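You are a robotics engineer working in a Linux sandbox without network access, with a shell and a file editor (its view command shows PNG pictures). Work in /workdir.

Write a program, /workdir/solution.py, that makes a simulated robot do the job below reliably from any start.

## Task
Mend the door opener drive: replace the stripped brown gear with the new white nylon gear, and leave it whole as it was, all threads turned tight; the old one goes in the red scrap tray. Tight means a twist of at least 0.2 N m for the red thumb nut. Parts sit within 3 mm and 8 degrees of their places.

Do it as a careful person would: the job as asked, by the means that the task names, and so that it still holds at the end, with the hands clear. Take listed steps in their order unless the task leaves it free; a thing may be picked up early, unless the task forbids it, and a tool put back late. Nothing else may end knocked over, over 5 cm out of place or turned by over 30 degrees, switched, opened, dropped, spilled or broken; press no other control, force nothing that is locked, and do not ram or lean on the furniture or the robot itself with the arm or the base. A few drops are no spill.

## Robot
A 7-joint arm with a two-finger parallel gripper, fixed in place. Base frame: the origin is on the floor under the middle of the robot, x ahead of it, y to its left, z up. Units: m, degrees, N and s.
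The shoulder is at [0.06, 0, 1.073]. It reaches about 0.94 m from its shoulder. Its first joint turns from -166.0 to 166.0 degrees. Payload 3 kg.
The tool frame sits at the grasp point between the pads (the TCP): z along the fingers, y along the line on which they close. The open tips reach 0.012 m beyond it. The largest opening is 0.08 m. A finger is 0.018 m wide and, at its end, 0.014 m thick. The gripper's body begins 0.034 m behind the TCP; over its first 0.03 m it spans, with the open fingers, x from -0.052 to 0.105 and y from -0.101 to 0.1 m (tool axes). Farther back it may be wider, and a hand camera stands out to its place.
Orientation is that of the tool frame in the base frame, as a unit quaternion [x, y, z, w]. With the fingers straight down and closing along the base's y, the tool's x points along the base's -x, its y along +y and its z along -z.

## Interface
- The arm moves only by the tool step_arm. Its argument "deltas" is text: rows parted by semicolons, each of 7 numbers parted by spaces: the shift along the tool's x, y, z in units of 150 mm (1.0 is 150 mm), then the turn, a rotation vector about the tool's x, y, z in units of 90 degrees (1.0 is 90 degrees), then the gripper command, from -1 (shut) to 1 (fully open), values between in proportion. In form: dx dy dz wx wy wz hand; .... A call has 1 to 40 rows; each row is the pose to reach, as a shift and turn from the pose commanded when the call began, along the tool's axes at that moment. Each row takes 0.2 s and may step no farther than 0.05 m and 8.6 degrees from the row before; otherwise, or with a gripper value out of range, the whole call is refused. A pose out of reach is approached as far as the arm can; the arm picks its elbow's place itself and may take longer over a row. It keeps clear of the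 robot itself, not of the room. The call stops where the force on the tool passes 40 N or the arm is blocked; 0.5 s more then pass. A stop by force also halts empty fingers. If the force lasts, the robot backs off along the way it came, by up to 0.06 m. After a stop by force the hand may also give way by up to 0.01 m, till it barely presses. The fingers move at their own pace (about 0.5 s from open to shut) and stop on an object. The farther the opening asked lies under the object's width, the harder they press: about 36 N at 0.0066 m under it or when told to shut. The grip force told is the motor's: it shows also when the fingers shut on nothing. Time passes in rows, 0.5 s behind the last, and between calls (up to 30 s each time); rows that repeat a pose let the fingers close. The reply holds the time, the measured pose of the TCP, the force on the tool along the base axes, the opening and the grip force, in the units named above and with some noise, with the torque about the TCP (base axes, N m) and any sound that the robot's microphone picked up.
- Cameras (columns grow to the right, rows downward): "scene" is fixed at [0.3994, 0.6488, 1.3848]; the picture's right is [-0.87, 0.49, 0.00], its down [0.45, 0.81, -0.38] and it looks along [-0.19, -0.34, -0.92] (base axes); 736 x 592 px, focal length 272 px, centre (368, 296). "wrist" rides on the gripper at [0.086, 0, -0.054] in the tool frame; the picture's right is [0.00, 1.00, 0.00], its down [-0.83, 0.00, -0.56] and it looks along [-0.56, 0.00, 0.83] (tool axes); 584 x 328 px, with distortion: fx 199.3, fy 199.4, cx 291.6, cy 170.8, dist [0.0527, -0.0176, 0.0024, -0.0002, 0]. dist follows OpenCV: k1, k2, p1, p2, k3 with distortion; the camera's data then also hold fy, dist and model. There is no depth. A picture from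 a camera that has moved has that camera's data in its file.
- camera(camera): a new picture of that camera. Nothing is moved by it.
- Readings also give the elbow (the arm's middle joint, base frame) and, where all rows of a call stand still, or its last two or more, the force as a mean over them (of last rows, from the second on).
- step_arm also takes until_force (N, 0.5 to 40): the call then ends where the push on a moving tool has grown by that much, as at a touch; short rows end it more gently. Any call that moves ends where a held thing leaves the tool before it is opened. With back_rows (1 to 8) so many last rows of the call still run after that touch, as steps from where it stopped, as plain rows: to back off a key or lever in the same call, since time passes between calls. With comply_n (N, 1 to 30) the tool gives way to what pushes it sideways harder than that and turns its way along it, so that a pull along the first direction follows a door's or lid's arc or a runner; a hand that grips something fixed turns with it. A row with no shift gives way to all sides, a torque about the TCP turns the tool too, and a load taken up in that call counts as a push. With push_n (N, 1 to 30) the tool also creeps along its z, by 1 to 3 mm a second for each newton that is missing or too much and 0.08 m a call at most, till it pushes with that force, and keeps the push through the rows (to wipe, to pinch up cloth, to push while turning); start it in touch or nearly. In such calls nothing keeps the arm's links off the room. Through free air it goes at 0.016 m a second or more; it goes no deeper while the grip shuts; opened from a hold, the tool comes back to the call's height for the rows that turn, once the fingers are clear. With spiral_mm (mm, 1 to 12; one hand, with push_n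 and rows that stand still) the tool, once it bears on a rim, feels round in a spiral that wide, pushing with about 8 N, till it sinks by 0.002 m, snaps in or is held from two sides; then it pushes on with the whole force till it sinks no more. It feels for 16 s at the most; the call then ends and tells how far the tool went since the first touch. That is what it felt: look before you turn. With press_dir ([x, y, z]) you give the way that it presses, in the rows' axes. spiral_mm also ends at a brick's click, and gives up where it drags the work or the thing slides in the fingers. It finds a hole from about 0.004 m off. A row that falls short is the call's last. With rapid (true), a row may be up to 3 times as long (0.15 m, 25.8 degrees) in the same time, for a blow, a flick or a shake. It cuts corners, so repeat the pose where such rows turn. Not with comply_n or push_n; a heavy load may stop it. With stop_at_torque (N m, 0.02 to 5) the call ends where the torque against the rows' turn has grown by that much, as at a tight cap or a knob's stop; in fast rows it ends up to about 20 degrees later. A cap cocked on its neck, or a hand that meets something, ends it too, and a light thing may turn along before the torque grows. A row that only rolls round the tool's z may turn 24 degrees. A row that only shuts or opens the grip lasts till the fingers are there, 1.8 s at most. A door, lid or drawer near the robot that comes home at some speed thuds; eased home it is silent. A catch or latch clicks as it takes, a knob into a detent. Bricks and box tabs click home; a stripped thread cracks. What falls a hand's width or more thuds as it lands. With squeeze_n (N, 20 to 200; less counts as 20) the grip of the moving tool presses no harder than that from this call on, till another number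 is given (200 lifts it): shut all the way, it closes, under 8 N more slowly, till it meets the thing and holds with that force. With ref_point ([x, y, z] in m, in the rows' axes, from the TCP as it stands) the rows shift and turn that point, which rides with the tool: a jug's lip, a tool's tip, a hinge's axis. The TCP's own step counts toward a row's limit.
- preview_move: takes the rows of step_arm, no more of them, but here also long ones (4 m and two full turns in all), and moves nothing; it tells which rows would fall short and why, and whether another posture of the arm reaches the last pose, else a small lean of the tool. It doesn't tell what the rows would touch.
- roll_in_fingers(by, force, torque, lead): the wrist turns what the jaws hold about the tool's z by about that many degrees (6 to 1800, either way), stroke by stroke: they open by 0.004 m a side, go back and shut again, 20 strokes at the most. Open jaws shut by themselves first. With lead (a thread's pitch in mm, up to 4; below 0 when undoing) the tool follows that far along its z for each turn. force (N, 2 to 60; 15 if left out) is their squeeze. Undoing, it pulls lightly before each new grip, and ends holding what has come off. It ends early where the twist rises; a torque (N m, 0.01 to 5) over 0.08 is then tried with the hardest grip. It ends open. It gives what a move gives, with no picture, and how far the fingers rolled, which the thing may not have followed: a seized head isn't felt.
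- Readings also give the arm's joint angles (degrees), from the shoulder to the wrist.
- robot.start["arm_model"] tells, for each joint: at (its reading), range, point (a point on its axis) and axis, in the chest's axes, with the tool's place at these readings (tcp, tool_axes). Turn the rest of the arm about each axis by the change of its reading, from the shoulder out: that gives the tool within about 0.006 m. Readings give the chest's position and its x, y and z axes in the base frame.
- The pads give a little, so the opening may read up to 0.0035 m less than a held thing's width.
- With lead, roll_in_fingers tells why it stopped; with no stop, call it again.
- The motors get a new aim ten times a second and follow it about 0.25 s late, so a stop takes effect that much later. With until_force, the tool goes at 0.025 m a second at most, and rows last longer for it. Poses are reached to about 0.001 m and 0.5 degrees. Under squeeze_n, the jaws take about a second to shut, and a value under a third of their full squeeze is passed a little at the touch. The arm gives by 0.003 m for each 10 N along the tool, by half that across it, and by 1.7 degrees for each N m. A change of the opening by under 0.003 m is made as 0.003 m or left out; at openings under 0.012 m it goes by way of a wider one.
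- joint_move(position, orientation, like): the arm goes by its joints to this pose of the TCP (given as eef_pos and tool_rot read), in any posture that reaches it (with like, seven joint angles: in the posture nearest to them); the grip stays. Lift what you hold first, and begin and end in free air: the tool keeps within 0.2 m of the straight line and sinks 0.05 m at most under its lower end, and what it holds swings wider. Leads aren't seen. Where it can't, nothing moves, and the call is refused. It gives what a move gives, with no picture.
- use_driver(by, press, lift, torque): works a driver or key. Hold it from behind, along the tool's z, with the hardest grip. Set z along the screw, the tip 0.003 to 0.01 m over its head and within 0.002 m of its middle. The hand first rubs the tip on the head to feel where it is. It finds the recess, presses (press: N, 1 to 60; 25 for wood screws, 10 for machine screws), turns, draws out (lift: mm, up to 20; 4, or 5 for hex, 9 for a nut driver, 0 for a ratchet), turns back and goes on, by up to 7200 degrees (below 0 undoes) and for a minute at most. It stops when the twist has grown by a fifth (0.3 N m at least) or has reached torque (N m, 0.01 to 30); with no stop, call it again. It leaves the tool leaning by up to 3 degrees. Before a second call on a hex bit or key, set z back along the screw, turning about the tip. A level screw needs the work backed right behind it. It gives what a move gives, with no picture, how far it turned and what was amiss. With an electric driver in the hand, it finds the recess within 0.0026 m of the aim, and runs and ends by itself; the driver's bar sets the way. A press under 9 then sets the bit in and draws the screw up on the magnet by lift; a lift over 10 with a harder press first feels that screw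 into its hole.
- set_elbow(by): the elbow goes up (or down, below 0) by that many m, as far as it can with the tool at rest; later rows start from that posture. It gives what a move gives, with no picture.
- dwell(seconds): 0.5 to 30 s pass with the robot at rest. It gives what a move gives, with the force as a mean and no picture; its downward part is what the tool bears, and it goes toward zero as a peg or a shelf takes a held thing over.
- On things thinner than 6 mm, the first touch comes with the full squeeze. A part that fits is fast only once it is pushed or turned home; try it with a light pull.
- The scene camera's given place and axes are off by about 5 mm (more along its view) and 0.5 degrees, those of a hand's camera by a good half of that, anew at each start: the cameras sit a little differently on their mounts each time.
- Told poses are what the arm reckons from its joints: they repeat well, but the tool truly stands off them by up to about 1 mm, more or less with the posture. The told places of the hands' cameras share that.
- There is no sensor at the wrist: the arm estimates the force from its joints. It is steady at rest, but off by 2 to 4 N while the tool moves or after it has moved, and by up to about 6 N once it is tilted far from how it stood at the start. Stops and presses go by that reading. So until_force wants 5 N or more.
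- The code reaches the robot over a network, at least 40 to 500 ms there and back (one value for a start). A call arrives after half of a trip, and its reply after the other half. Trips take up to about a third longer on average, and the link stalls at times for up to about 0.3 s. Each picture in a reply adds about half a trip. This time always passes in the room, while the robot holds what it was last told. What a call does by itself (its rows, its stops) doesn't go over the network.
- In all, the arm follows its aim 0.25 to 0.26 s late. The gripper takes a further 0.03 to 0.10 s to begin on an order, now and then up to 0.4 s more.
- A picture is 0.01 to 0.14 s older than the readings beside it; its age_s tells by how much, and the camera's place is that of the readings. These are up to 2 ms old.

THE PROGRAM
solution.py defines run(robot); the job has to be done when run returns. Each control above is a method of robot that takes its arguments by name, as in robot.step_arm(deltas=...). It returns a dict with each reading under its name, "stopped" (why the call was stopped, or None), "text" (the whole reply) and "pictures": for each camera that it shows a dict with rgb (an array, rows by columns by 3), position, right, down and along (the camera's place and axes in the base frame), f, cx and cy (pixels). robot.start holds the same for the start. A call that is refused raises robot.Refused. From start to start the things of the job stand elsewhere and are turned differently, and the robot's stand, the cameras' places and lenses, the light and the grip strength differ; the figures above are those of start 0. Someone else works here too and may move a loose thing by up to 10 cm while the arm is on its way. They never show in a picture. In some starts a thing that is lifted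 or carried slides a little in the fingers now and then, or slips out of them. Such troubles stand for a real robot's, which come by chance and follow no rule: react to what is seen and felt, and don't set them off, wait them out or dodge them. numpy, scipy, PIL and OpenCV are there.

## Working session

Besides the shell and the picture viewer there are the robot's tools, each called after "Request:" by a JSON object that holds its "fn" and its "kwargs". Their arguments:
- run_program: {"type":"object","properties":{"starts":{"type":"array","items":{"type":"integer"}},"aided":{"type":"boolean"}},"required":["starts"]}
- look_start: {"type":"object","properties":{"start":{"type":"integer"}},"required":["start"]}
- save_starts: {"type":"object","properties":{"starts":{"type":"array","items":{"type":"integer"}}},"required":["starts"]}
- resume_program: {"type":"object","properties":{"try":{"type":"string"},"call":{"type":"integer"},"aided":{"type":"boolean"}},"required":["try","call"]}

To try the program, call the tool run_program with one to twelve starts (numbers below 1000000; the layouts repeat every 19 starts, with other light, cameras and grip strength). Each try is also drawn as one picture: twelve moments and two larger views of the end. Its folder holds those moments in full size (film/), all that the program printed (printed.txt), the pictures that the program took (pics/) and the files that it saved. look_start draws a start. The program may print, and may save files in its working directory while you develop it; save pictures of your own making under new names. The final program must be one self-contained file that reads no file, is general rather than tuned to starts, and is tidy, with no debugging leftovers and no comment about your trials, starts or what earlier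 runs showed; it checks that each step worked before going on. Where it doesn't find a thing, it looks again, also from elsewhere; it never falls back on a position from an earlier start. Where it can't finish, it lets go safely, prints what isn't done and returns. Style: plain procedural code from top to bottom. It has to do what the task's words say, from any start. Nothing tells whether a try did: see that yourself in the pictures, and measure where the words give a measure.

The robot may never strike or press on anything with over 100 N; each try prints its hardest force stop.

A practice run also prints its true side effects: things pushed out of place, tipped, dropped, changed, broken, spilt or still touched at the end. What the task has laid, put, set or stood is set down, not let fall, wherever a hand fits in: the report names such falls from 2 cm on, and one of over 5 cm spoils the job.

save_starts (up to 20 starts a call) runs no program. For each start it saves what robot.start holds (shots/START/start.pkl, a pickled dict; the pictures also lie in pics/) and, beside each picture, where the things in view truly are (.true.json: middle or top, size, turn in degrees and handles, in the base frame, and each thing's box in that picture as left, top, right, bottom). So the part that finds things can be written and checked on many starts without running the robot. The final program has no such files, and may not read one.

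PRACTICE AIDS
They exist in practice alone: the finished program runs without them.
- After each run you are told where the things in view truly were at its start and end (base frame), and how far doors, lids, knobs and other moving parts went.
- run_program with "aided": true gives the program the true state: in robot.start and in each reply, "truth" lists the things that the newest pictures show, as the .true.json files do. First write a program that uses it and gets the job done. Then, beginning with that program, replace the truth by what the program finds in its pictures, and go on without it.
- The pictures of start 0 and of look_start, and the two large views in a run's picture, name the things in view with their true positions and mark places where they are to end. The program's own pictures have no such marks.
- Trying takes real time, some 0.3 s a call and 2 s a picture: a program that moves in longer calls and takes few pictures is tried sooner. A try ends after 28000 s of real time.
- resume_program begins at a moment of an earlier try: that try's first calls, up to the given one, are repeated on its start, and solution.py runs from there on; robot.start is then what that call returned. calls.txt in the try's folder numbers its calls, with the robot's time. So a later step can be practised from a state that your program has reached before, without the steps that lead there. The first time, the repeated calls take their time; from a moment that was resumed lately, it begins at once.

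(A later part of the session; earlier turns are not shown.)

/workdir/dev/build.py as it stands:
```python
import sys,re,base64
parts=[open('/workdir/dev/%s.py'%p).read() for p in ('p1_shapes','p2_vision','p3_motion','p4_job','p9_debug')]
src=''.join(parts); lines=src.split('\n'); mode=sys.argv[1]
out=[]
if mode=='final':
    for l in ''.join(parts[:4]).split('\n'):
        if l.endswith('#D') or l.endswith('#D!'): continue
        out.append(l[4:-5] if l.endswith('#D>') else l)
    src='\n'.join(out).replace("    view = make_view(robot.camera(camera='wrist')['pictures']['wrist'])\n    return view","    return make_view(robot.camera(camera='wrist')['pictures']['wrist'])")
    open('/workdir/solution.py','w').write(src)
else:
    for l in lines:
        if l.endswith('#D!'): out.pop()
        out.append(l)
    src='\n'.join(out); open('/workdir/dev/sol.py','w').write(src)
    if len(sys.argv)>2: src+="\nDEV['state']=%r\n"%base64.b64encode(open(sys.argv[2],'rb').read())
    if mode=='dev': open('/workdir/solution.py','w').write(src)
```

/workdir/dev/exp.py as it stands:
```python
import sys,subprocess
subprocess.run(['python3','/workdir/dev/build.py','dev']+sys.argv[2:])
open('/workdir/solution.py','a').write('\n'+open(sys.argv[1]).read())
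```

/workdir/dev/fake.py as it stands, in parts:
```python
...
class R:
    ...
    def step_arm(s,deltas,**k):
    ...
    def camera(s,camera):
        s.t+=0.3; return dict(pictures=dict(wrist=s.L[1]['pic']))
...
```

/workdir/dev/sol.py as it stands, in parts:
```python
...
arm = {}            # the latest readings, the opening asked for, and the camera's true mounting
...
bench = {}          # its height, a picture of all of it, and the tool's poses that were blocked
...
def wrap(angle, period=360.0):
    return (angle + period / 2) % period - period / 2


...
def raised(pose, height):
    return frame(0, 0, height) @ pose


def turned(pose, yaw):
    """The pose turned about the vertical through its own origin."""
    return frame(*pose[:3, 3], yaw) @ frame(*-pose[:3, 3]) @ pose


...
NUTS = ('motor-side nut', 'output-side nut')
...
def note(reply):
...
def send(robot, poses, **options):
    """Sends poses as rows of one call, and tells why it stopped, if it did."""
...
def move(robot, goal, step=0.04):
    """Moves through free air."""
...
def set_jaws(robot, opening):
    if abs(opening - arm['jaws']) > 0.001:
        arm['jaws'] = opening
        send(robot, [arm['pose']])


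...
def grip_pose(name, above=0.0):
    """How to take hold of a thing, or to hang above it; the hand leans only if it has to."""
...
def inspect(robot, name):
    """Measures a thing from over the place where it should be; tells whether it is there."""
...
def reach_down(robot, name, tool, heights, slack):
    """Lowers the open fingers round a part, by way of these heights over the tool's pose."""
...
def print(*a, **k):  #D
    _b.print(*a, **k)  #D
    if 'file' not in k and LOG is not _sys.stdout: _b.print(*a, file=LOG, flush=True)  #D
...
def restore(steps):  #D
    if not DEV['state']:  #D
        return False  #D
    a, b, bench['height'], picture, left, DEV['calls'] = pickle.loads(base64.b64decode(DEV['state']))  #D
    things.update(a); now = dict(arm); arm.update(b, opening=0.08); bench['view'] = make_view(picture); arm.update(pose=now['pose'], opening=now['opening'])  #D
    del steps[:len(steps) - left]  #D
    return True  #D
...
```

```bash
cd /workdir && for d in runs/03[013]_*; do echo -n "${d#runs/}:$(grep -o ' g [0-9.]*' $d/log.txt | awk '{if($2>m)m=$2}END{print m}') "; done; echo; cat > dev/x/e9.py <<'EOF'
def run(robot):
    arm.update(mount=np.eye(4), jaws=0.044, snapped=False)
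    bench.update(height=0.74, blocked=[])
    note(robot.start); restore([0] * 14)
    def nut_yaw():
        T = [t for t in robot.camera(camera='wrist')['truth'] if 'nut' in t['name']]
        t = min(T, key=lambda t: np.linalg.norm(arm['pose'][:2, 3] - t['centre'][:2]))
        return t['yaw']
    for name in NUTS:
        inspect(robot, name)
        tool = grip_pose(name)
        reach_down(robot, name, tool, (0.07, 0.03, 0.002), 0.004)
        n0 = nut_yaw()
        for rep, squeeze in enumerate((25, 36, 200, 200, 200)):
            move(robot, raised(turned(tool, 40 + 7 * rep), 0.002))
            arm['jaws'] = 0.0; send(robot, [arm['pose']], squeeze_n=squeeze)
            out = []
            for k in range(10):
                r = robot.step_arm(deltas='0 0 0 0 0 %.5f -1; 0 0 0 0 0 %.5f -1' % (8 / 90, 8 / 90)); note(r)
                out.append('%.2f%s' % (r['torque'][2], 'CRACK' * ('crack' in r['text'])))
            print(name, r['grasp_force'], 'nut', wrap(nut_yaw() - n0), ' '.join(out))
            set_jaws(robot, 0.042)
        move(robot, raised(arm['pose'], 0.05))
EOF
```

```text
030_start41:39.40 030_start42:37.20 030_start43:40.80 030_start44:49.40 030_start45:44.00 030_start46:44.20 030_start47:38.20 030_start48:40.90 030_start49:42.00 030_start50:44.40 030_start51:35.50 030_start52:36.60 031_start50:44.60 031_start53:41.20 031_start54:38.30 031_start55:48.10 031_start56:42.00 031_start57:46.60 031_start58:35.30 031_start59:46.30 031_start60:49.50 031_start61:38.20 031_start62:45.20 031_start63:49.20 033_start64:48.60 033_start65:47.40 033_start66:39.10 033_start67:44.90 033_start68:40.80 033_start69:47.10 033_start70:45.00 033_start71:45.10 033_start72:44.10 033_start73:47.10 033_start74:36.00 033_start75:37.20 
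```

```bash
cd /workdir && python3 dev/exp.py dev/x/e9.py runs/031_start60/state1.pkl; grep STEP runs/031_start60/log.txt | tail -1
```

```text
  [1092 #277] STEP ('sprocket', 'drive') left 1
```

Request:
{"fn": "resume_program", "kwargs": {"try": "031_start60", "call": 277, "aided": true}}

```text
start 60: the program ran to its end; ended at 1282 s after 151 calls; force stops 0; side effects: none; picture: runs/036_start60/film.png
truly, at the start (base frame, m): white nylon gear middle [0.762, 0.305, 0.754], turned -123.0 degrees; output gear middle [0.601, 0.535, 0.854], turned -38.0 degrees; gear bridge middle [0.581, 0.551, 0.858], turned -38.0 degrees; red thumb nut middle [0.511, 0.606, 0.873], turned -38.0 degrees; red thumb nut middle [0.651, 0.496, 0.873], turned -38.0 degrees; drive sprocket middle [0.602, 0.534, 0.879], turned -38.0 degrees; stripped brown gear middle [0.572, 0.558, 0.826], turned -38.0 degrees; scrap tray top [0.404, 0.729, 0.744], turned -19.0 degrees
truly, at the end (base frame, m): white nylon gear middle [0.572, 0.558, 0.826], turned -75.0 degrees; output gear middle [0.601, 0.534, 0.854], turned -39.0 degrees; gear bridge middle [0.581, 0.55, 0.858], turned -39.0 degrees; red thumb nut middle [0.511, 0.606, 0.873], turned 159.0 degrees; red thumb nut middle [0.65, 0.494, 0.873], turned 134.0 degrees; drive sprocket middle [0.552, 0.431, 0.749], turned -30.0 degrees; stripped brown gear middle [0.384, 0.728, 0.758], turned -28.0 degrees; scrap tray top [0.404, 0.729, 0.744], turned -19.0 degrees; motor pinion middle [0.542, 0.581, 0.819], turned to 0.0 degrees (shut 0.0, open 360.0); door opener drive middle [0.581, 0.55, 0.809], turned -39.0 degrees; leaflet middle [0.779, 0.79, 0.873], turned -42.0 degrees; red scrap tray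 middle [0.404, 0.729, 0.755], turned -19.0 degrees
truly, parts that move: motor pinion turns from 0 (shut) to 360 (open) degrees: 0 at the start, 0 to 0 on the way, 0 at the end
motor-side nut 21.2 nut -1.0 0.15 -0.07 0.11 0.25 0.34 0.06 0.38 0.03 -0.08 0.10
motor-side nut 27.8 nut -3.0 0.29 0.11 0.25 -0.18 0.16 0.16 0.18 0.03 0.26 -0.05
motor-side nut 46.1 nut -10.0 -0.05 0.40 0.39 0.34 0.36 0.36 0.39 0.11 0.03 0.27
motor-side nut 48.7 nut -11.0 0.50 0.29 -0.03 0.63 0.39 0.08 0.00 0.37 0.29 0.10
motor-side nut 49.3 nut -12.0 0.33 0.31 0.12 0.10 0.50 0.21 0.29 -0.08 0.40 0.38
output-side nut 23.7 nut -3.0 0.08 -0.06 0.30 0.19 0.08 0.20 0.27 0.18 0.02 0.25
output-side nut 30.6 nut -5.0 -0.02 0.06 -0.12 0.41 0.22 0.02 -0.04 0.33 0.20 0.15
output-side nut 49.2 nut -15.0 0.53 0.23 0.40 0.25 0.11 0.50 0.52 -0.03 0.09 0.70
output-side nut 48.9 nut -16.0 0.42 -0.20 0.38 0.31 0.05 0.05 0.57 0.38 0.32 -0.02
output-side nut 49.4 nut -17.0 0.23 0.27 0.04 0.43 0.27 0.11 -0.20 0.32 0.50 -0.12
```

```bash
cd /workdir && wc -l dev/p*.py && cat dev/p3_motion.py
```

```text
  346 dev/p1_shapes.py
  342 dev/p2_vision.py
  308 dev/p3_motion.py
  486 dev/p4_job.py
   53 dev/p9_debug.py
   44 dev/parts.py
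   30 dev/parts2.py
 1609 total


# Moving

def note(reply):
    pose = frame(*reply['eef_pos'])
    pose[:3, :3] = Rotation.from_quat(reply['tool_rot']).as_matrix()
    arm.update(pose=pose, opening=reply['opening'], wrist=-reply['joint angles'][6])
    arm['snapped'] |= 'snap' in reply.get('text', '')
    trace(reply)  #D
    return reply['stopped']


def look(robot):
    view = make_view(robot.camera(camera='wrist')['pictures']['wrist'])
    view = make_view(snap(robot)['pictures']['wrist'])  #D!
    return view


def to_polar(tool):
    """A pose of the tool as radius, azimuth, height, lean about x and y, and the wrist's twist."""
    axis = np.cross([0, 0, -1], tool[:3, 2])
    sine = np.linalg.norm(axis) + 1e-12
    lean = axis / sine * np.degrees(np.arctan2(sine, -tool[2, 2]))
    bearing = azimuth(tool[:3, 3])
    middle = np.clip(45, arm['wrist'] - 130, arm['wrist'] + 130)
    twist = middle + wrap(yaw_of(motion([0, 0, 0, *-lean]) @ tool) - bearing - 180 - middle)
    return np.array([np.linalg.norm((tool[:3, 3] - SHOULDER)[:2]), bearing, tool[2, 3], *lean[:2],
                     twist])


def from_polar(radius, bearing, height, lean_x=0.0, lean_y=0.0, twist=0.0):
    x, y, _ = apply(frame(*SHOULDER, bearing), [radius, 0, 0])
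    return motion([x, y, height, lean_x, lean_y, 0]) @ tool_pose([0, 0, 0], bearing + twist + 180)


def path(start, goal, step):
    """The poses from start to goal, round the robot and within the wrist's range."""
    a, b = to_polar(start), to_polar(goal)
    change = b - a
    length = np.linalg.norm([change[0], max(a[0], b[0]) * np.radians(change[1]), change[2]])
    angle = np.linalg.norm([change[1] + change[5], *change[3:5]])
    count = int(max(length / step, angle / 7.5)) + 1
    return [from_polar(*(a + change * (k + 1) / count)) for k in range(count)]


def gripped(name):
    if name in fallen:
        return arm['opening'] > 0.006
    return -0.002 < arm['opening'] - MODELS[name]['width'] * MM < 0.003


def open_jaws(name):
    """The opening at which the fingers are clear of a part."""
    return min(arm['opening'] + 0.016, 0.08) if name in fallen else MODELS[name]['jaws'] * MM


def send(robot, poses, **options):
    """Sends poses as rows of one call, and tells why it stopped, if it did."""
    rows = [[*step[:3] / 0.15, *step[3:] / 90, np.clip(arm['jaws'] / 0.04 - 1, -1, 1)]
            for step in (difference(arm['pose'], pose) for pose in poses)]
    deltas = '; '.join(' '.join('%.5f' % value for value in row) for row in rows)
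    arm['options'] = (len(rows), options)  #D
    stopped = note(robot.step_arm(deltas=deltas, **options))
    for name in held_by('hand'):
        if not gripped(name):
            raise RuntimeError('the %s slipped' % name)
    return stopped


def move(robot, goal, step=0.04):
    """Moves through free air."""
    for _ in range(len(path(arm['pose'], goal, step)) // 20 + 3):
        poses = path(arm['pose'], goal, step)
        stopped = send(robot, poses[:20] + poses[:20][-1:])
        if stopped:
            raise RuntimeError('a move was stopped: %s' % stopped)
        if len(poses) <= 20 and np.linalg.norm((arm['pose'] - goal)[:3, 3]) < 0.0025:
            return
    raise RuntimeError('the arm did not reach its aim')


def feel(robot, goal, force, step=0.002):
    """Moves slowly until the tool meets this force; tells whether it did."""
    poses = path(arm['pose'], goal, step)
    for first in range(0, len(poses), 39):
        part = poses[first:first + 39]
        if send(robot, part + part[-1:], until_force=force):
            return True
    return False


def ease_off(robot):
    """Lifts the hand a little after a touch, so that the fingers do not scrape as they move."""
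    send(robot, [raised(arm['pose'], 0.001)] * 2)


def set_jaws(robot, opening):
    if abs(opening - arm['jaws']) > 0.001:
        arm['jaws'] = opening
        send(robot, [arm['pose']])


def clearance(tool, opening, name=None, floor=0.0):
    """The least distance from forearm, hand and load to the things and a floor over the bench.

    The named thing is left out. Without a floor, the fingers and the load may touch the bench.
    """
    hand = hand_points(round(opening, 3))
    load = [apply(things[part][1], hull) for part in held_by('hand')
            for hull in MODELS[part]['hulls']]
    points = apply(tool, np.vstack([hand, *load]))
    lowest = (points if floor else apply(tool, hand[hand[:, 2] < -0.03]))[:, 2].min()
    middle, across = wrist(tool)
    lowest = min(lowest, middle[2] + min(0.085 * across[2], 0) - FOREARM_RADIUS)
    radii = np.r_[np.zeros(len(points)), [FOREARM_RADIUS] * 6]
    points = np.vstack([points, middle + np.outer(np.linspace(-0.01, 0.085, 6), across)])
    return min([lowest - bench['height'] - floor]
               + [min(distance(other, pose_of(other), points) - radii) for other in others(name)])


def clear_of_all(tool):
    return clearance(tool, max(arm['opening'], arm['jaws']), floor=0.035) > 0.014


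def travel(robot, goal):
    """Goes up, across and down, as low as clears everything."""
    start = arm['pose']
    for height in np.arange(min(start[2, 3], goal[2, 3]), 1.25, 0.01):
        ends = [raised(pose, max(height - pose[2, 3], 0)) for pose in (start, goal)]
        if all(clear_of_all(pose) for pose in [ends[0], *path(*ends, 0.015)]):
            break
    else:
        raise RuntimeError('there is no free way for the hand')
    for waypoint in [*ends, goal]:
        rest = difference(arm['pose'], waypoint)
        if np.linalg.norm(rest[:3]) > 0.003 or np.linalg.norm(rest[3:]) > 1:
            move(robot, waypoint)


def lift_to_clear(tool, height):
    """The least height over a pose, from this one up, at which the hand is clear of everything."""
    while height < 0.3 and not clear_of_all(raised(tool, height)):
        height += 0.005
    return height


def hover(robot, tool, height):
    travel(robot, raised(tool, lift_to_clear(tool, height)))


# Choosing grips and places

def effort(tool):
    """How awkward a pose is for the arm; infinite where it is out of reach."""
    _, _, _, lean_x, lean_y, twist = to_polar(tool)
    stretch = np.linalg.norm(wrist(tool)[0] - SHOULDER)
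    if not (0.3 < stretch < 0.7155 and -85 < twist < 192):
        return np.inf
    if wrist_bend(tool) < 6:
        return np.inf
    lean = np.hypot(lean_x, lean_y)
    failures = sum(np.abs(difference(tool, blocked) / ([0.03] * 3 + [15] * 3)).max() < 1
                   for blocked in bench['blocked'])
    return (lean + 20 * (lean > 1) + 1000 * max(stretch - 0.695, 0) + abs(twist - 20) / 20
            + 100 * failures)


def easiest(tools, name):
    """Of these poses for the hand at a thing, the easiest that leaves room for the open jaws."""
    best, least = None, np.inf
    for tool in sorted(tools, key=effort):
        if effort(tool) < least and clearance(tool, open_jaws(name), name) > 0.002:
            room = min(clearance(raised(tool, height), open_jaws(name), name)
                       for height in (0, 0.03, 0.06, 0.09, 0.12))
            cost = effort(tool) + max(10 - room / MM, 0) ** 2
            if room > 0.002 and cost < least:
                best, least = tool, cost
    if best is None:
        raise RuntimeError('the hand cannot get at the %s' % name)
    return best


def square_grip(name):
    """The tool's pose in the frame of a part that it holds squarely."""
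    return tool_pose([0, 0, MODELS[name]['grip'] * MM], 0)


def seat_turn(name, phase):
    """The turn nearest to the one that suits the hand at which a part's teeth have this phase."""
    turn, pitch = MODELS[name]['turn'], MODELS[name]['pitch']
    return turn + wrap(phase - turn, pitch) if pitch else turn


def grip_pose(name, above=0.0):
    """How to take hold of a thing, or to hang above it; the hand leans only if it has to."""
    holder, local = things[name]
    pose, shape = pose_of(name), MODELS[name]
    if holder == 'drive':
        return turned(pose, seat_turn(name, yaw_of(local)) - yaw_of(local)) @ square_grip(name)
    as_before = pose @ square_grip(name)
    if (name in COVERING and effort(as_before) < 15
            and clearance(as_before, shape['jaws'] * MM, name) > 0.01):
        return as_before
    tools = []
    for lean in LEANS:
        spacing = 3 if lean or name == 'tray' else shape['pitch'] or 15
        pads = pose[:3, 3] + [0, 0, above + (shape['grip'] - 3 + 0.1 * abs(lean)) * MM]
        tools += [tool_pose(pads, yaw_of(pose) + yaw, lean) @ frame(0, 0, -0.003)
                  for yaw in np.arange(0, 359, 180 if name == 'bridge' else spacing)]
    return easiest(tools, name)


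def righting(name, held, yaw=0.0):
    """The tool's attitudes for letting go of a fallen part, and the part's tilt in each."""
    tools = [tool_pose([0, 0, 0], yaw, lean) for lean in RIGHTING_LEANS]
    if name == 'bridge':
        tools += [tool_pose([0, 0, 0], yaw, 0, roll) for roll in (RIGHTING_ROLL, -RIGHTING_ROLL)]
    return tools, np.array([tilt_of(tool @ held) for tool in tools])


def release_attitude(name, yaw):
    """The attitude from which the held part tips upright, or else lies still for the next grip."""
    tools, tilts = righting(name, things[name][1], yaw)
    halfway = max(tilt % 180 for tilt in MODELS[name]['tilts'])
    aim = 0 if tilts.min() < 60 or name == 'bridge' else halfway
    return tools[np.abs(tilts - aim).argmin()]


def fallen_grip(name):
    """The tool's pose and opening at a fallen part, from which the hand can right it the most."""
    pose, grips = pose_of(name), []
    points, middle = apply(pose, np.vstack(MODELS[name]['hulls'])), apply(pose, middle_of(name))
    yaws = np.degrees(np.arctan2(pose[1, 2], pose[0, 2])) + np.arange(0, 360, 15)
    if name == 'bridge':
        yaws, middle = yaw_of(pose) + np.array([0, 180]), middle + [0, 0, 0.01 * abs(pose[2, 1])]
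    for yaw, lean in itertools.product(yaws, RIGHTING_LEANS):
        tool = tool_pose(middle, yaw, lean) @ frame(0, 0, -0.003)
        across = apply(np.linalg.inv(tool), points)[:, 1]
        tool = tool @ frame(0, (across.min() + across.max()) / 2, 0)
        tool[2, 3] = max(tool[2, 3], points[:, 2].min() + (0.017 if lean else 0.014))
        tilts = righting(name, np.linalg.inv(tool) @ pose)[1]
        grips.append((5 * tilts.min() + effort(tool), tool, np.ptp(across)))
    grips.sort(key=lambda grip: grip[0])
    for play, room in ((0.016, 0.004), (0.008, 0.001)):
        for cost, tool, width in grips:
            if cost < np.inf and all(clearance(raised(tool, height), width + play, name) > room
                                     for height in (0.002, 0.02, 0.04, 0.07, 0.1)):
                return tool, width + play
    raise RuntimeError('the hand cannot get at the %s' % name)


def resting(name, attitude, point):
    """The tool's pose with this attitude at which the held part comes down on this point."""
    part = attitude @ things[name][1]
    x, y, _ = point - apply(part, middle_of(name))
    return frame(x, y, point[2] + max(-bottom_of(name, part), 0.016)) @ attitude


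def release_pose(name, part):
    """The tool's pose at which the held part has this pose."""
    return part @ np.linalg.inv(things[name][1])


def free_place(name):
    """The tool's pose that stands the held part on the nearest bare piece of the bench."""
    shape, view = MODELS[name], bench['view']
    _, a, b, corner, _, _ = shape['solids'][0] / MM
    margins = [-b / 2, 4, 20] + [45] * (name in fallen and name != 'bridge')
    patch = np.array([row[:3] for margin in margins
                      for row in rectangle(2 * (a + margin), 2 * (b + margin), 0, 0, 10)])
    wood, footprint = colour_map(view, 'wood'), shape['hulls'][0]
    wide_gaps = {'drive': 0.048, 'white gear': 2.3 * shape['solids'][-1, 5]}
    gaps = {other: wide_gaps.get(other, 0.03) for other in others(name)}
    points = grid(0.5, 0.015) + [*pose_of('drive')[:2, 3], bench['height']]
    points = points[sample(wood, project(view, points)[None])[0] > 0.5]
    for other, gap in gaps.items():
        points = points[distance(other, pose_of(other), points) > gap + b * MM]
    costs = np.linalg.norm(points - pose_of(name)[:3, 3], axis=1)
    for blocked in bench['blocked']:
        costs += np.linalg.norm(points - blocked[:3, 3], axis=1) < 0.08
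    for point in points[costs.argsort()]:
        for turn in (0, 90, -90, 30, -30, 60, -60, 180):
            part = frame(*point, front_yaw() + turn)
            tools = [release_pose(name, part), part @ square_grip(name)]
            if name in fallen:
                tools[0] = resting(name, release_attitude(name, yaw_of(part)), point)
                if name != 'bridge' and tilt_of(tools[0] @ things[name][1]) > 60:
                    tools += [tool_pose(point + [0, 0, 0.02], yaw_of(part), lean)
                              for lean in (min(RIGHTING_LEANS), max(RIGHTING_LEANS))]
            if (effort(tools[1]) < 10 and max(map(effort, tools)) < np.inf
                    and sample(wood, project(view, apply(part, patch))[None]).min() > 0.4
                    and all(distance(other, pose_of(other), apply(part, footprint)).min() > gap
                            for other, gap in gaps.items())
                    and all(clearance(raised(tool, 0.01), open_jaws(name)) > 0.016
                            for tool in tools)):
                return tools[0]
    raise RuntimeError('there is no free place for the %s' % name)


def tray_place(name):
    """The tool's pose that stands the held part in the tray, on its rim if the hand must lean."""
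    tray, tools = pose_of('tray'), []
    for x, y in sorted(itertools.product((0, 0.02, -0.02), (0, 0.007, -0.007)), key=np.linalg.norm):
        for yaw, lean in itertools.product(range(0, 360, 15), LEANS):
            attitude = tool_pose([0, 0, 0], yaw_of(tray) + yaw, lean)
            tools.append(resting(name, attitude, apply(tray, [x, y, TRAY_FLOOR])))
    return raised(easiest([raised(tool, 0.011) for tool in tools], name), -0.011)
```

```bash
cd /workdir && cat dev/p4_job.py
```

```text
# Finding things

def overview(robot, along=0.0, back=0.11):
    """A picture of the bench from high over the drive's near side."""
    set_jaws(robot, arm['jaws'] if held_by('hand') else 0.08)
    point = apply(frame(*pose_of('drive')[:2, 3], bench['height'], front_yaw()), [back, along, 0.36])
    radius, bearing, height, _, _, twist = to_polar(tool_pose(point, front_yaw()))
    travel(robot, from_polar(np.clip(radius, 0.4, 0.7), bearing, height, twist=twist))
    return look(robot)


def find_drive(robot):
    """Turns about the robot until the drive is in view, then measures it from close by."""
    set_jaws(robot, 0.08)
    view, bearing = look(robot), azimuth(arm['pose'][:3, 3])
    align_camera(view)
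    sweep = [bearing + turn for turn in (0, -40, 40, -80, 80, -120, 120, -160, -200)]
    sweep = [from_polar(radius, angle, 1.12) for radius in (0.48, 0.56) for angle in sweep
             if abs(angle) < 150]
    while not spot_drive(view):
        if not sweep:
            raise RuntimeError('the drive was not found')
        travel(robot, sweep.pop(0))
        view = look(robot)

    bench['view'] = overview(robot)
    follow_drive(bench['view'], 0.012)
    for height in (0.185, 0.2, 0.22):
        travel(robot, tool_pose(pose_of('drive')[:3, 3] + [0, 0, height], front_yaw()))
        view = look(robot)
        ways = []
        for pose in (pose_of('drive'), turned(pose_of('drive'), 180)):
            record_drive(pose)
            pose = track(view, 'drive', pose, 0.006)[0]
            record_drive(pose)
            ways.append((track(view, 'sprocket', pose_of('sprocket'), 0.002)[1], pose))
        score, pose = max(ways, key=lambda way: way[0])
        record_drive(pose)
        debug('ways', [way[0] for way in ways])  #D
        if score > SEEN:
            edges = visible_edges(view, 'drive', pose)
            record_drive(refine(view, edges, pose, [0.003] * 3 + [0, 0, 3], calibrate=True))
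            bench['height'] = pose_of('drive')[2, 3]
            debug('mount', difference(np.eye(4), arm['mount']) * ([1000] * 3 + [1] * 3), 'bench', bench['height'] * 1000)  #D
            tell('drive', support(view, placed(pose_of('drive'), edges)))  #D
            return
    raise RuntimeError('the drive does not look as it should')


def find_leaflet(robot):
    """The leaflet leans behind the drive, where the hand has to keep clear of it."""
    behind = frame(*pose_of('drive')[:3, 3], front_yaw() + 90) @ frame(0, 0.3, 0) @ LEAFLET_STANCE
    for view in itertools.chain([bench['view']], (overview(robot, 0, back) for back in (0, -0.05))):
        for pose in hunt(view, 'leaflet', behind, 0.2, 45, 0.1):
            pose, score = track(view, 'leaflet', pose, 0.01)
            if score > 0.45:
                record('leaflet', 'bench', pose)
                tell('leaflet', score)  #D
                return


def follow_drive(view, radius=0.004):
    """Brings the drive's pose up to date, in case it was nudged."""
    pose, score = track(view, 'drive', pose_of('drive'), radius, rise=0.0003)
    if score < 0.35:
        pose, score = track(view, 'drive', pose_of('drive'), 0.02, 10, 0.0003)
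    debug('drive moved', difference(pose_of('drive'), pose) * ([1000] * 3 + [1] * 3), 'edges %.2f' % score)  #D
    if score > 0.35:
        pose[2, 3] = bench['height']
        record('drive', 'bench', pose)


def inspect(robot, name):
    """Measures a thing from over the place where it should be; tells whether it is there."""
    holder, shape = things[name][0], MODELS[name]
    for above in (0.0, 0.1):
        with contextlib.suppress(RuntimeError):
            tool = grip_pose(name, above)
            break
    else:
        return False
    set_jaws(robot, shape['jaws'] * MM)
    hover(robot, tool, 0.07)
    view = look(robot)
    if holder == 'drive':
        follow_drive(view)
        guess = seat_pose(name, yaw_of(things[name][1]))
        pose, score = track(view, name, guess, 0, rise=0.003)
        if score < 1.5 * SEEN and 'free' in shape:
            higher = track(view, name, guess, 0, rise=shape['free'] * MM)
            pose, score = max((pose, score), higher, key=lambda fit: fit[1])
        debug('   height', (pose[2, 3] - guess[2, 3]) * 1000)  #D
        if pose[2, 3] < guess[2, 3] + 0.0025:
            pose[2, 3] = guess[2, 3]
    else:
        pose, score = track(view, name, pose_of(name), 0.015, 6 if shape['pitch'] > 90 else None)
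    debug('inspect', name, holder, difference(pose_of(name), pose) * ([1000] * 3 + [1] * 3), 'edges %.2f' % score)  #D
    seen = score > (SEEN if holder == 'drive' else shape.get('seen', SEEN))
    if seen:
        record(name, holder, pose)
        fallen.discard(name)
        tell(name, score)  #D
    return seen


def overviews(robot, first):
    yield first
    for place in ((0, 0.11), (0.25, 0.1), (-0.25, 0.1), (0, -0.15)):
        yield overview(robot, *place)


def seek_standing(robot, name):
    """Looks all over the bench for a thing that stands upright; tells whether it was found."""
    last = things.get(name)
    start = pose_of(name if last else 'drive')
    start = frame(*start[:2, 3], bench['height'], yaw_of(start))
    for view in overviews(robot, look(robot) if last else bench['view']):
        things.pop(name, None)
        for guess in hunt(view, name, start, 0.5):
            record(name, 'bench', guess)
            if inspect(robot, name):
                return True
    things.pop(name, None)
    if last:
        things[name] = last
    return False


def study(robot, name, spot):
    """Looks at a spot from four sides; the pose of the part that lies there, or None."""
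    views = []
    set_jaws(robot, 0.08)
    for twist in sorted((-80, 10, 100, 190), reverse=bool(arm['wrist'] > 55)):
        tool = tool_pose(spot, azimuth(spot) + 180 + twist)
        height = lift_to_clear(tool, 0.11 if name == 'bridge' else 0.07)
        radius, *place, _, _, _ = to_polar(tool @ frame(0.8 * height - 0.035, 0, -height))
        hover(robot, from_polar(np.clip(radius, 0.38, 0.76), *place, twist=twist), 0.0)
        views.append(look(robot))
    pose, overlap = fit_silhouettes(views, name, spot)
    debug('study', name, apply(pose, middle_of(name)) * 1000, 'tilt', tilt_of(pose), 'bottom', (bottom_of(name, pose) - bench['height']) * 1000, 'overlap', float(overlap))  #D
    DEV['pics'][-1].update(study=(name, spot, pose))  #D
    if overlap < 0.54:
        return None
    return label_up(views, pose) if name == 'bridge' else pose


def record_fallen(robot, name, pose):
    """Notes a fallen part where it was found, and clears it if a close look shows it upright."""
    middle, upright = apply(pose, middle_of(name)), tilt_of(pose) < 30
    in_tray = solid_distance(MODELS['tray']['solids'], apply(np.linalg.inv(pose_of('tray')), middle))
    fallen.discard(name)
    if name == 'brown gear' and in_tray < 0.005:
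        record(name, 'tray', pose)
        return
    if upright and np.linalg.norm((middle - seat_pose(name)[:3, 3])[:2]) < 0.005:
        record(name, 'drive', raised(seat_pose(name), max((pose - seat_pose(name))[2, 3], 0)))
        inspect(robot, name)
        return
    if upright and bottom_of(name, pose) < bench['height'] + 0.004:
        record(name, 'bench', frame(*middle[:2], bench['height'], yaw_of(pose)))
        if inspect(robot, name):
            return
    fallen.add(name)
    record(name, 'bench', pose)


def seek_fallen(robot, name):
    """Looks all over the bench and the drive for a part that may lie anyhow."""
    tried = []
    for view in overviews(robot, look(robot)):
        for spot in blobs(view, name):
            if all(np.linalg.norm(spot - other) > 0.03 for other in tried):
                tried.append(spot)
                pose = study(robot, name, spot)
                if pose is not None:
                    record_fallen(robot, name, pose)
                    return True
    return False


def locate(robot, name):
    """Looks for a thing where it was last, and then everywhere, in the likeliest way first."""
    if name in fallen:
        searches = [seek_fallen, seek_standing]
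    elif name in held_by('drive') + held_by('tray'):
        searches = [inspect, seek_fallen, seek_standing]
    elif name in things:
        searches = [inspect, seek_standing] + [seek_fallen] * (name != 'tray')
    else:
        searches = [seek_standing]
    if not any(search(robot, name) for search in searches):
        raise RuntimeError('the %s was not found' % name)


# Handling parts

def take_hold(name):
    """Notes a part as held, midway between the jaws and with the yaw nearest to the tool's."""
    pose, pitch = pose_of(name), MODELS[name]['pitch']
    twist = to_polar(arm['pose'])[[1, 5]].sum() + 180 - yaw_of(pose)
    record(name, 'hand', turned(pose, twist - (wrap(twist, pitch) if pitch else 0)))
    things[name][1][1, 3] = 0.0
    arm['jaws'] = MODELS[name]['width'] * MM - SQUEEZE


def see_in_hand(view, name):
    """The held part's pose in the tool's frame, as a picture shows it."""
    guess = view['tool'] @ things[name][1]
    pose, score = track(view, name, guess, 0.004, min(MODELS[name]['pitch'] / 2, 6), 0.0)
    debug('in hand', name, difference(guess, pose) * ([1000] * 3 + [1] * 3), 'edges %.2f' % score)  #D
    if score < SEEN:
        raise RuntimeError('the %s sits askew in the fingers' % name)
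    return np.linalg.inv(view['tool']) @ pose


def height_over(tool):
    return arm['pose'][2, 3] - tool[2, 3]


def unscrew(robot, name, tool):
    for _ in range(8):
        note(robot.roll_in_fingers(by=-1800, force=30, lead=-THREAD_PITCH))
        if gripped(name):
            return record(name, 'drive', arm['pose'] @ np.linalg.inv(square_grip(name)))
        move(robot, raised(tool, height_over(tool)))
    raise RuntimeError('the %s does not come off' % name)


def tighten(robot, name, tool):
    record(name, 'drive', pose_of(name))
    arm['jaws'] = MODELS[name]['jaws'] * MM
    for _ in range(8):
        stopped = note(robot.roll_in_fingers(by=1800, force=30, torque=NUT_TORQUE,
                                             lead=THREAD_PITCH))
        debug('tighten, high by', height_over(tool) * 1000)  #D
        move(robot, raised(tool, 0.004))
        if stopped and 'rose to the torque' in stopped:
            return fastened.add(name)
    raise RuntimeError('the %s does not get tight' % name)


def reach_down(robot, name, tool, heights, slack):
    """Lowers the open fingers round a part, by way of these heights over the tool's pose."""
    hover(robot, tool, heights[0])
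    if any(feel(robot, raised(tool, height), 8, 0.004) for height in heights[1:]):
        if height_over(tool) > slack:
            bench['blocked'].append(tool)
            raise RuntimeError('the fingers met something over the %s' % name)
        ease_off(robot)


def grasp(robot, name):
    """Takes hold of a part that has just been located."""
    shape, tool = MODELS[name], grip_pose(name)
    above = shape['solids'][-1, 5] - shape['grip'] * MM + 0.03
    reach_down(robot, name, tool, (0.07, above, 0), 0.002)
    fastened.discard(name)
    if name in NUTS and things[name][0] == 'drive':
        unscrew(robot, name, tool)
    else:
        set_jaws(robot, shape['width'] * MM - SQUEEZE)
    if not gripped(name):
        raise RuntimeError('the fingers missed the %s' % name)
    take_hold(name)


def grasp_fallen(robot, name):
    tool, opening = fallen_grip(name)
    debug('fallen grip', to_polar(tool), opening * 1000)  #D
    set_jaws(robot, opening)
    reach_down(robot, name, tool, (0.05, 0), 0.005)
    set_jaws(robot, 0.0)
    if not gripped(name):
        bench['blocked'].append(tool)
        raise RuntimeError('the fingers missed the %s' % name)
    record(name, 'hand', pose_of(name))


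def let_go(robot, name, holder, pose):
    record(name, holder, pose)
    set_jaws(robot, open_jaws(name))
    if name in fallen:
        move(robot, arm['pose'] @ frame(0, 0, -0.02), 0.005)
    move(robot, raised(arm['pose'], 0.04), 0.02)


def set_down(robot, name, holder, slack=0.013):
    """Stands the held part on the bench or in the tray; it may hang lower by the slack."""
    tool = free_place(name) if holder == 'bench' else tray_place(name)
    hover(robot, tool, 0.03)
    if holder == 'tray':
        pose, score = track(look(robot), 'tray', pose_of('tray'), 0.01)
        debug('tray', difference(pose_of('tray'), pose) * ([1000] * 3 + [1] * 3), 'edges %.2f' % score)  #D
        if score < 0.35:
            raise RuntimeError('the tray is not where it was')
    touched = feel(robot, raised(tool, 0.014), 8, 0.003) or feel(robot, raised(tool, -0.02), 6, 0.001)
    debug('set down', name, touched, 'high by', height_over(tool) * 1000)  #D
    if not touched or height_over(tool) > slack:
        bench['blocked'].append(tool)
        raise RuntimeError('the %s finds no stand here' % name)
    ease_off(robot)
    part, floor = pose_of(name), bench['height'] + TRAY_FLOOR * (holder == 'tray')
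    let_go(robot, name, holder, part if name in fallen else frame(*part[:2, 3], floor, yaw_of(part)))


def slide_on(robot, name, tool):
    """Lowers the held part onto its pins, rocking or circling it where it hangs."""
    if name == 'bridge':
        # Under a push the arm gives outward, which would wedge the bridge on its four pins
        feel(robot, from_polar(*to_polar(tool) - [0.001, 0, 0.007, 0, 0, 0]), 20)
    else:
        feel(robot, raised(tool, -0.004), 8)
    rest = MODELS[name].get('rest', 0) * MM
    for _ in range(6):
        height = height_over(tool) - rest
        debug('slide on', name, 'high by', height * 1000, 'off', (arm['pose'] - tool)[:2, 3] * 1000)  #D
        if height < 0.0015:
            return
        feel(robot, raised(arm['pose'], -height - 0.007), 10 if name in NUTS else 18)
        if height_over(tool) - rest < height - 0.001:
            continue
        if height < 0.004:
            return
        if 'gear' in name and height < 0.016:
            rocking = np.linspace(11, 0, 31) * np.sin(np.linspace(0, 4 * np.pi, 31))
            send(robot, [turned(arm['pose'], angle) for angle in rocking], push_n=5)
        else:
            send(robot, [arm['pose']] * 5, push_n=8, spiral_mm=3)
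    raise RuntimeError('the %s does not go down to its seat' % name)


def pull_off(robot):
    jaws = arm['jaws']
    set_jaws(robot, 0.0)
    move(robot, raised(arm['pose'], 0.017), 0.003)
    arm['jaws'] = jaws


def press_home(robot, name):
    for force in (24, 34):
        feel(robot, raised(arm['pose'], -0.015), force, 0.001)
        if arm['snapped']:
            return fastened.add(name)
    raise RuntimeError('the %s does not snap home' % name)


def fit(robot, name, first_sight):
    """Puts the held part on its seat in the drive, in mesh with the gear before it."""
    free = MODELS[name]['free'] * MM
    driver = BENEATH[name] if 'gear' in name else None
    turn = seat_turn(name, wrap(-wrap(yaw_of(things[driver][1]), 36) / 2, 18) if driver else 0.0)
    hover(robot, release_pose(name, seat_pose(name, turn)), free)
    view = look(robot)
    if name != 'bridge':
        follow_drive(view)
    if np.linalg.norm((see_in_hand(view, name) - first_sight)[:3, 3]) > 0.001:
        raise RuntimeError('the %s slid in the fingers' % name)

    tool = release_pose(name, seat_pose(name, turn))
    hover(robot, tool, free + 0.008)
    move(robot, raised(tool, free), 0.003)
    arm.update(jaws=0.0, snapped=False)
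    slide_on(robot, name, tool)
    if name == 'sprocket':
        press_home(robot, name)
        debug('pressed, high by', height_over(tool) * 1000)  #D
    if name in NUTS:
        tighten(robot, name, tool)
    let_go(robot, name, 'drive', seat_pose(name, turn))


def carry(robot, name, holder):
    """Takes a part that has just been located to the bench, the tray or its seat in the drive."""
    try:
        grip_pose(name)
    except RuntimeError:
        fallen.add(name)        # hemmed in, so any grip has to do to get it out
    if name in fallen:
        grasp_fallen(robot, name)
        move(robot, raised(arm['pose'], 0.04), 0.005)
        return set_down(robot, name, 'tray' if holder == 'tray' else 'bench', 0.03)
    lift = MODELS[name]['free'] * MM if things[name][0] == 'drive' else 0.015
    grasp(robot, name)
    first_sight = see_in_hand(look(robot), name) if holder == 'drive' else None
    if name == 'sprocket' and lift > 0.02:
        pull_off(robot)
    move(robot, raised(arm['pose'], lift), 0.005)
    if holder != 'drive':
        set_down(robot, name, holder)
    elif arm['pose'][2, 2] < -0.999:
        fit(robot, name, first_sight)
    else:
        bench['blocked'].append(arm['pose'])
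        set_down(robot, name, 'bench')      # elsewhere, so that the hand need not lean


def recover(robot):
    """After a mishap: lifts the hand, and stands on the bench whatever it still holds."""
    for name in held_by('hand'):
        part = pose_of(name)
        if gripped(name):
            continue
        if np.linalg.norm((part - seat_pose(name))[:2, 3]) < 0.004:
            record(name, 'drive', seat_pose(name))
        else:
            record(name, 'bench', frame(*part[:2, 3], bench['height'], yaw_of(part)))
            fallen.add(name)
    if not held_by('hand'):
        set_jaws(robot, min(arm['opening'] + 0.014, 0.08))
    move(robot, raised(arm['pose'], lift_to_clear(arm['pose'], 0.0)), 0.005)
    for name in held_by('hand'):
        set_down(robot, name, 'bench', 0.03)


def in_place(name, holder):
    if things[name][0] != holder or name in fallen:
        return False
    if holder != 'drive':
        return True
    height = (pose_of(name) - seat_pose(name))[2, 3]
    return height < 0.002 and (name in fastened or 'rest' not in MODELS[name])


def bring(robot, name, holder):
    """Moves a part to the bench, the tray or the drive, until a look shows that it is there."""
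    mishap = False
    for _ in range(12):
        try:
            if mishap:
                recover(robot)
                if holder == 'drive' and name in BENEATH:
                    inspect(robot, BENEATH[name])
                mishap = False
            if holder == 'tray':
                locate(robot, 'tray')
            locate(robot, name)
            if in_place(name, holder):
                return
            carry(robot, name, holder)
        except (RuntimeError, robot.Refused) as trouble:
            print('Trying again: %s.' % trouble)
            debug('mishap', trouble)  #D
            mishap = True
    raise RuntimeError('the %s could not be brought to the %s' % (name, holder))


def withdraw(robot):
    """Puts down what the hand still holds, and takes the hand clear of the work."""
    for _ in range(3):
        try:
            recover(robot)
            return travel(robot, from_polar(0.45, azimuth(arm['pose'][:3, 3]), 1.1))
        except (RuntimeError, robot.Refused) as trouble:
            print('The hand is not clear yet: %s.' % trouble)


def run(robot):
    things.clear()
    fallen.clear()
    fastened.clear()
    bench.update(height=BENCH_HEIGHT, blocked=[])
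    arm.update(mount=np.eye(4), jaws=0.08, snapped=False)
    note(robot.start)
    steps = [(name, 'bench') for name in COVERING] + [('brown gear', 'tray')]
    steps += [(name, 'drive') for name in ('white gear', *reversed(COVERING))]
    try:
        if not restore(steps):  #D
            find_drive(robot)  #D>
            find_leaflet(robot)  #D>
            locate(robot, 'tray')  #D>
            locate(robot, 'white gear')  #D>
        while steps:
            checkpoint(steps)  #D
            if steps[0][0] == 'white gear':
                inspect(robot, 'pinion')
            bring(robot, *steps[0])
            steps.pop(0)
        bring(robot, 'brown gear', 'tray')      # in case someone has moved it meanwhile
        print('The drive is mended and the old gear is in the scrap tray.')
    except (RuntimeError, robot.Refused) as trouble:
        print('Stopped: %s.' % trouble)
        print('Not done: %s.' % ', '.join('%s to the %s' % step for step in steps))
    withdraw(robot)
    finish()  #D
```

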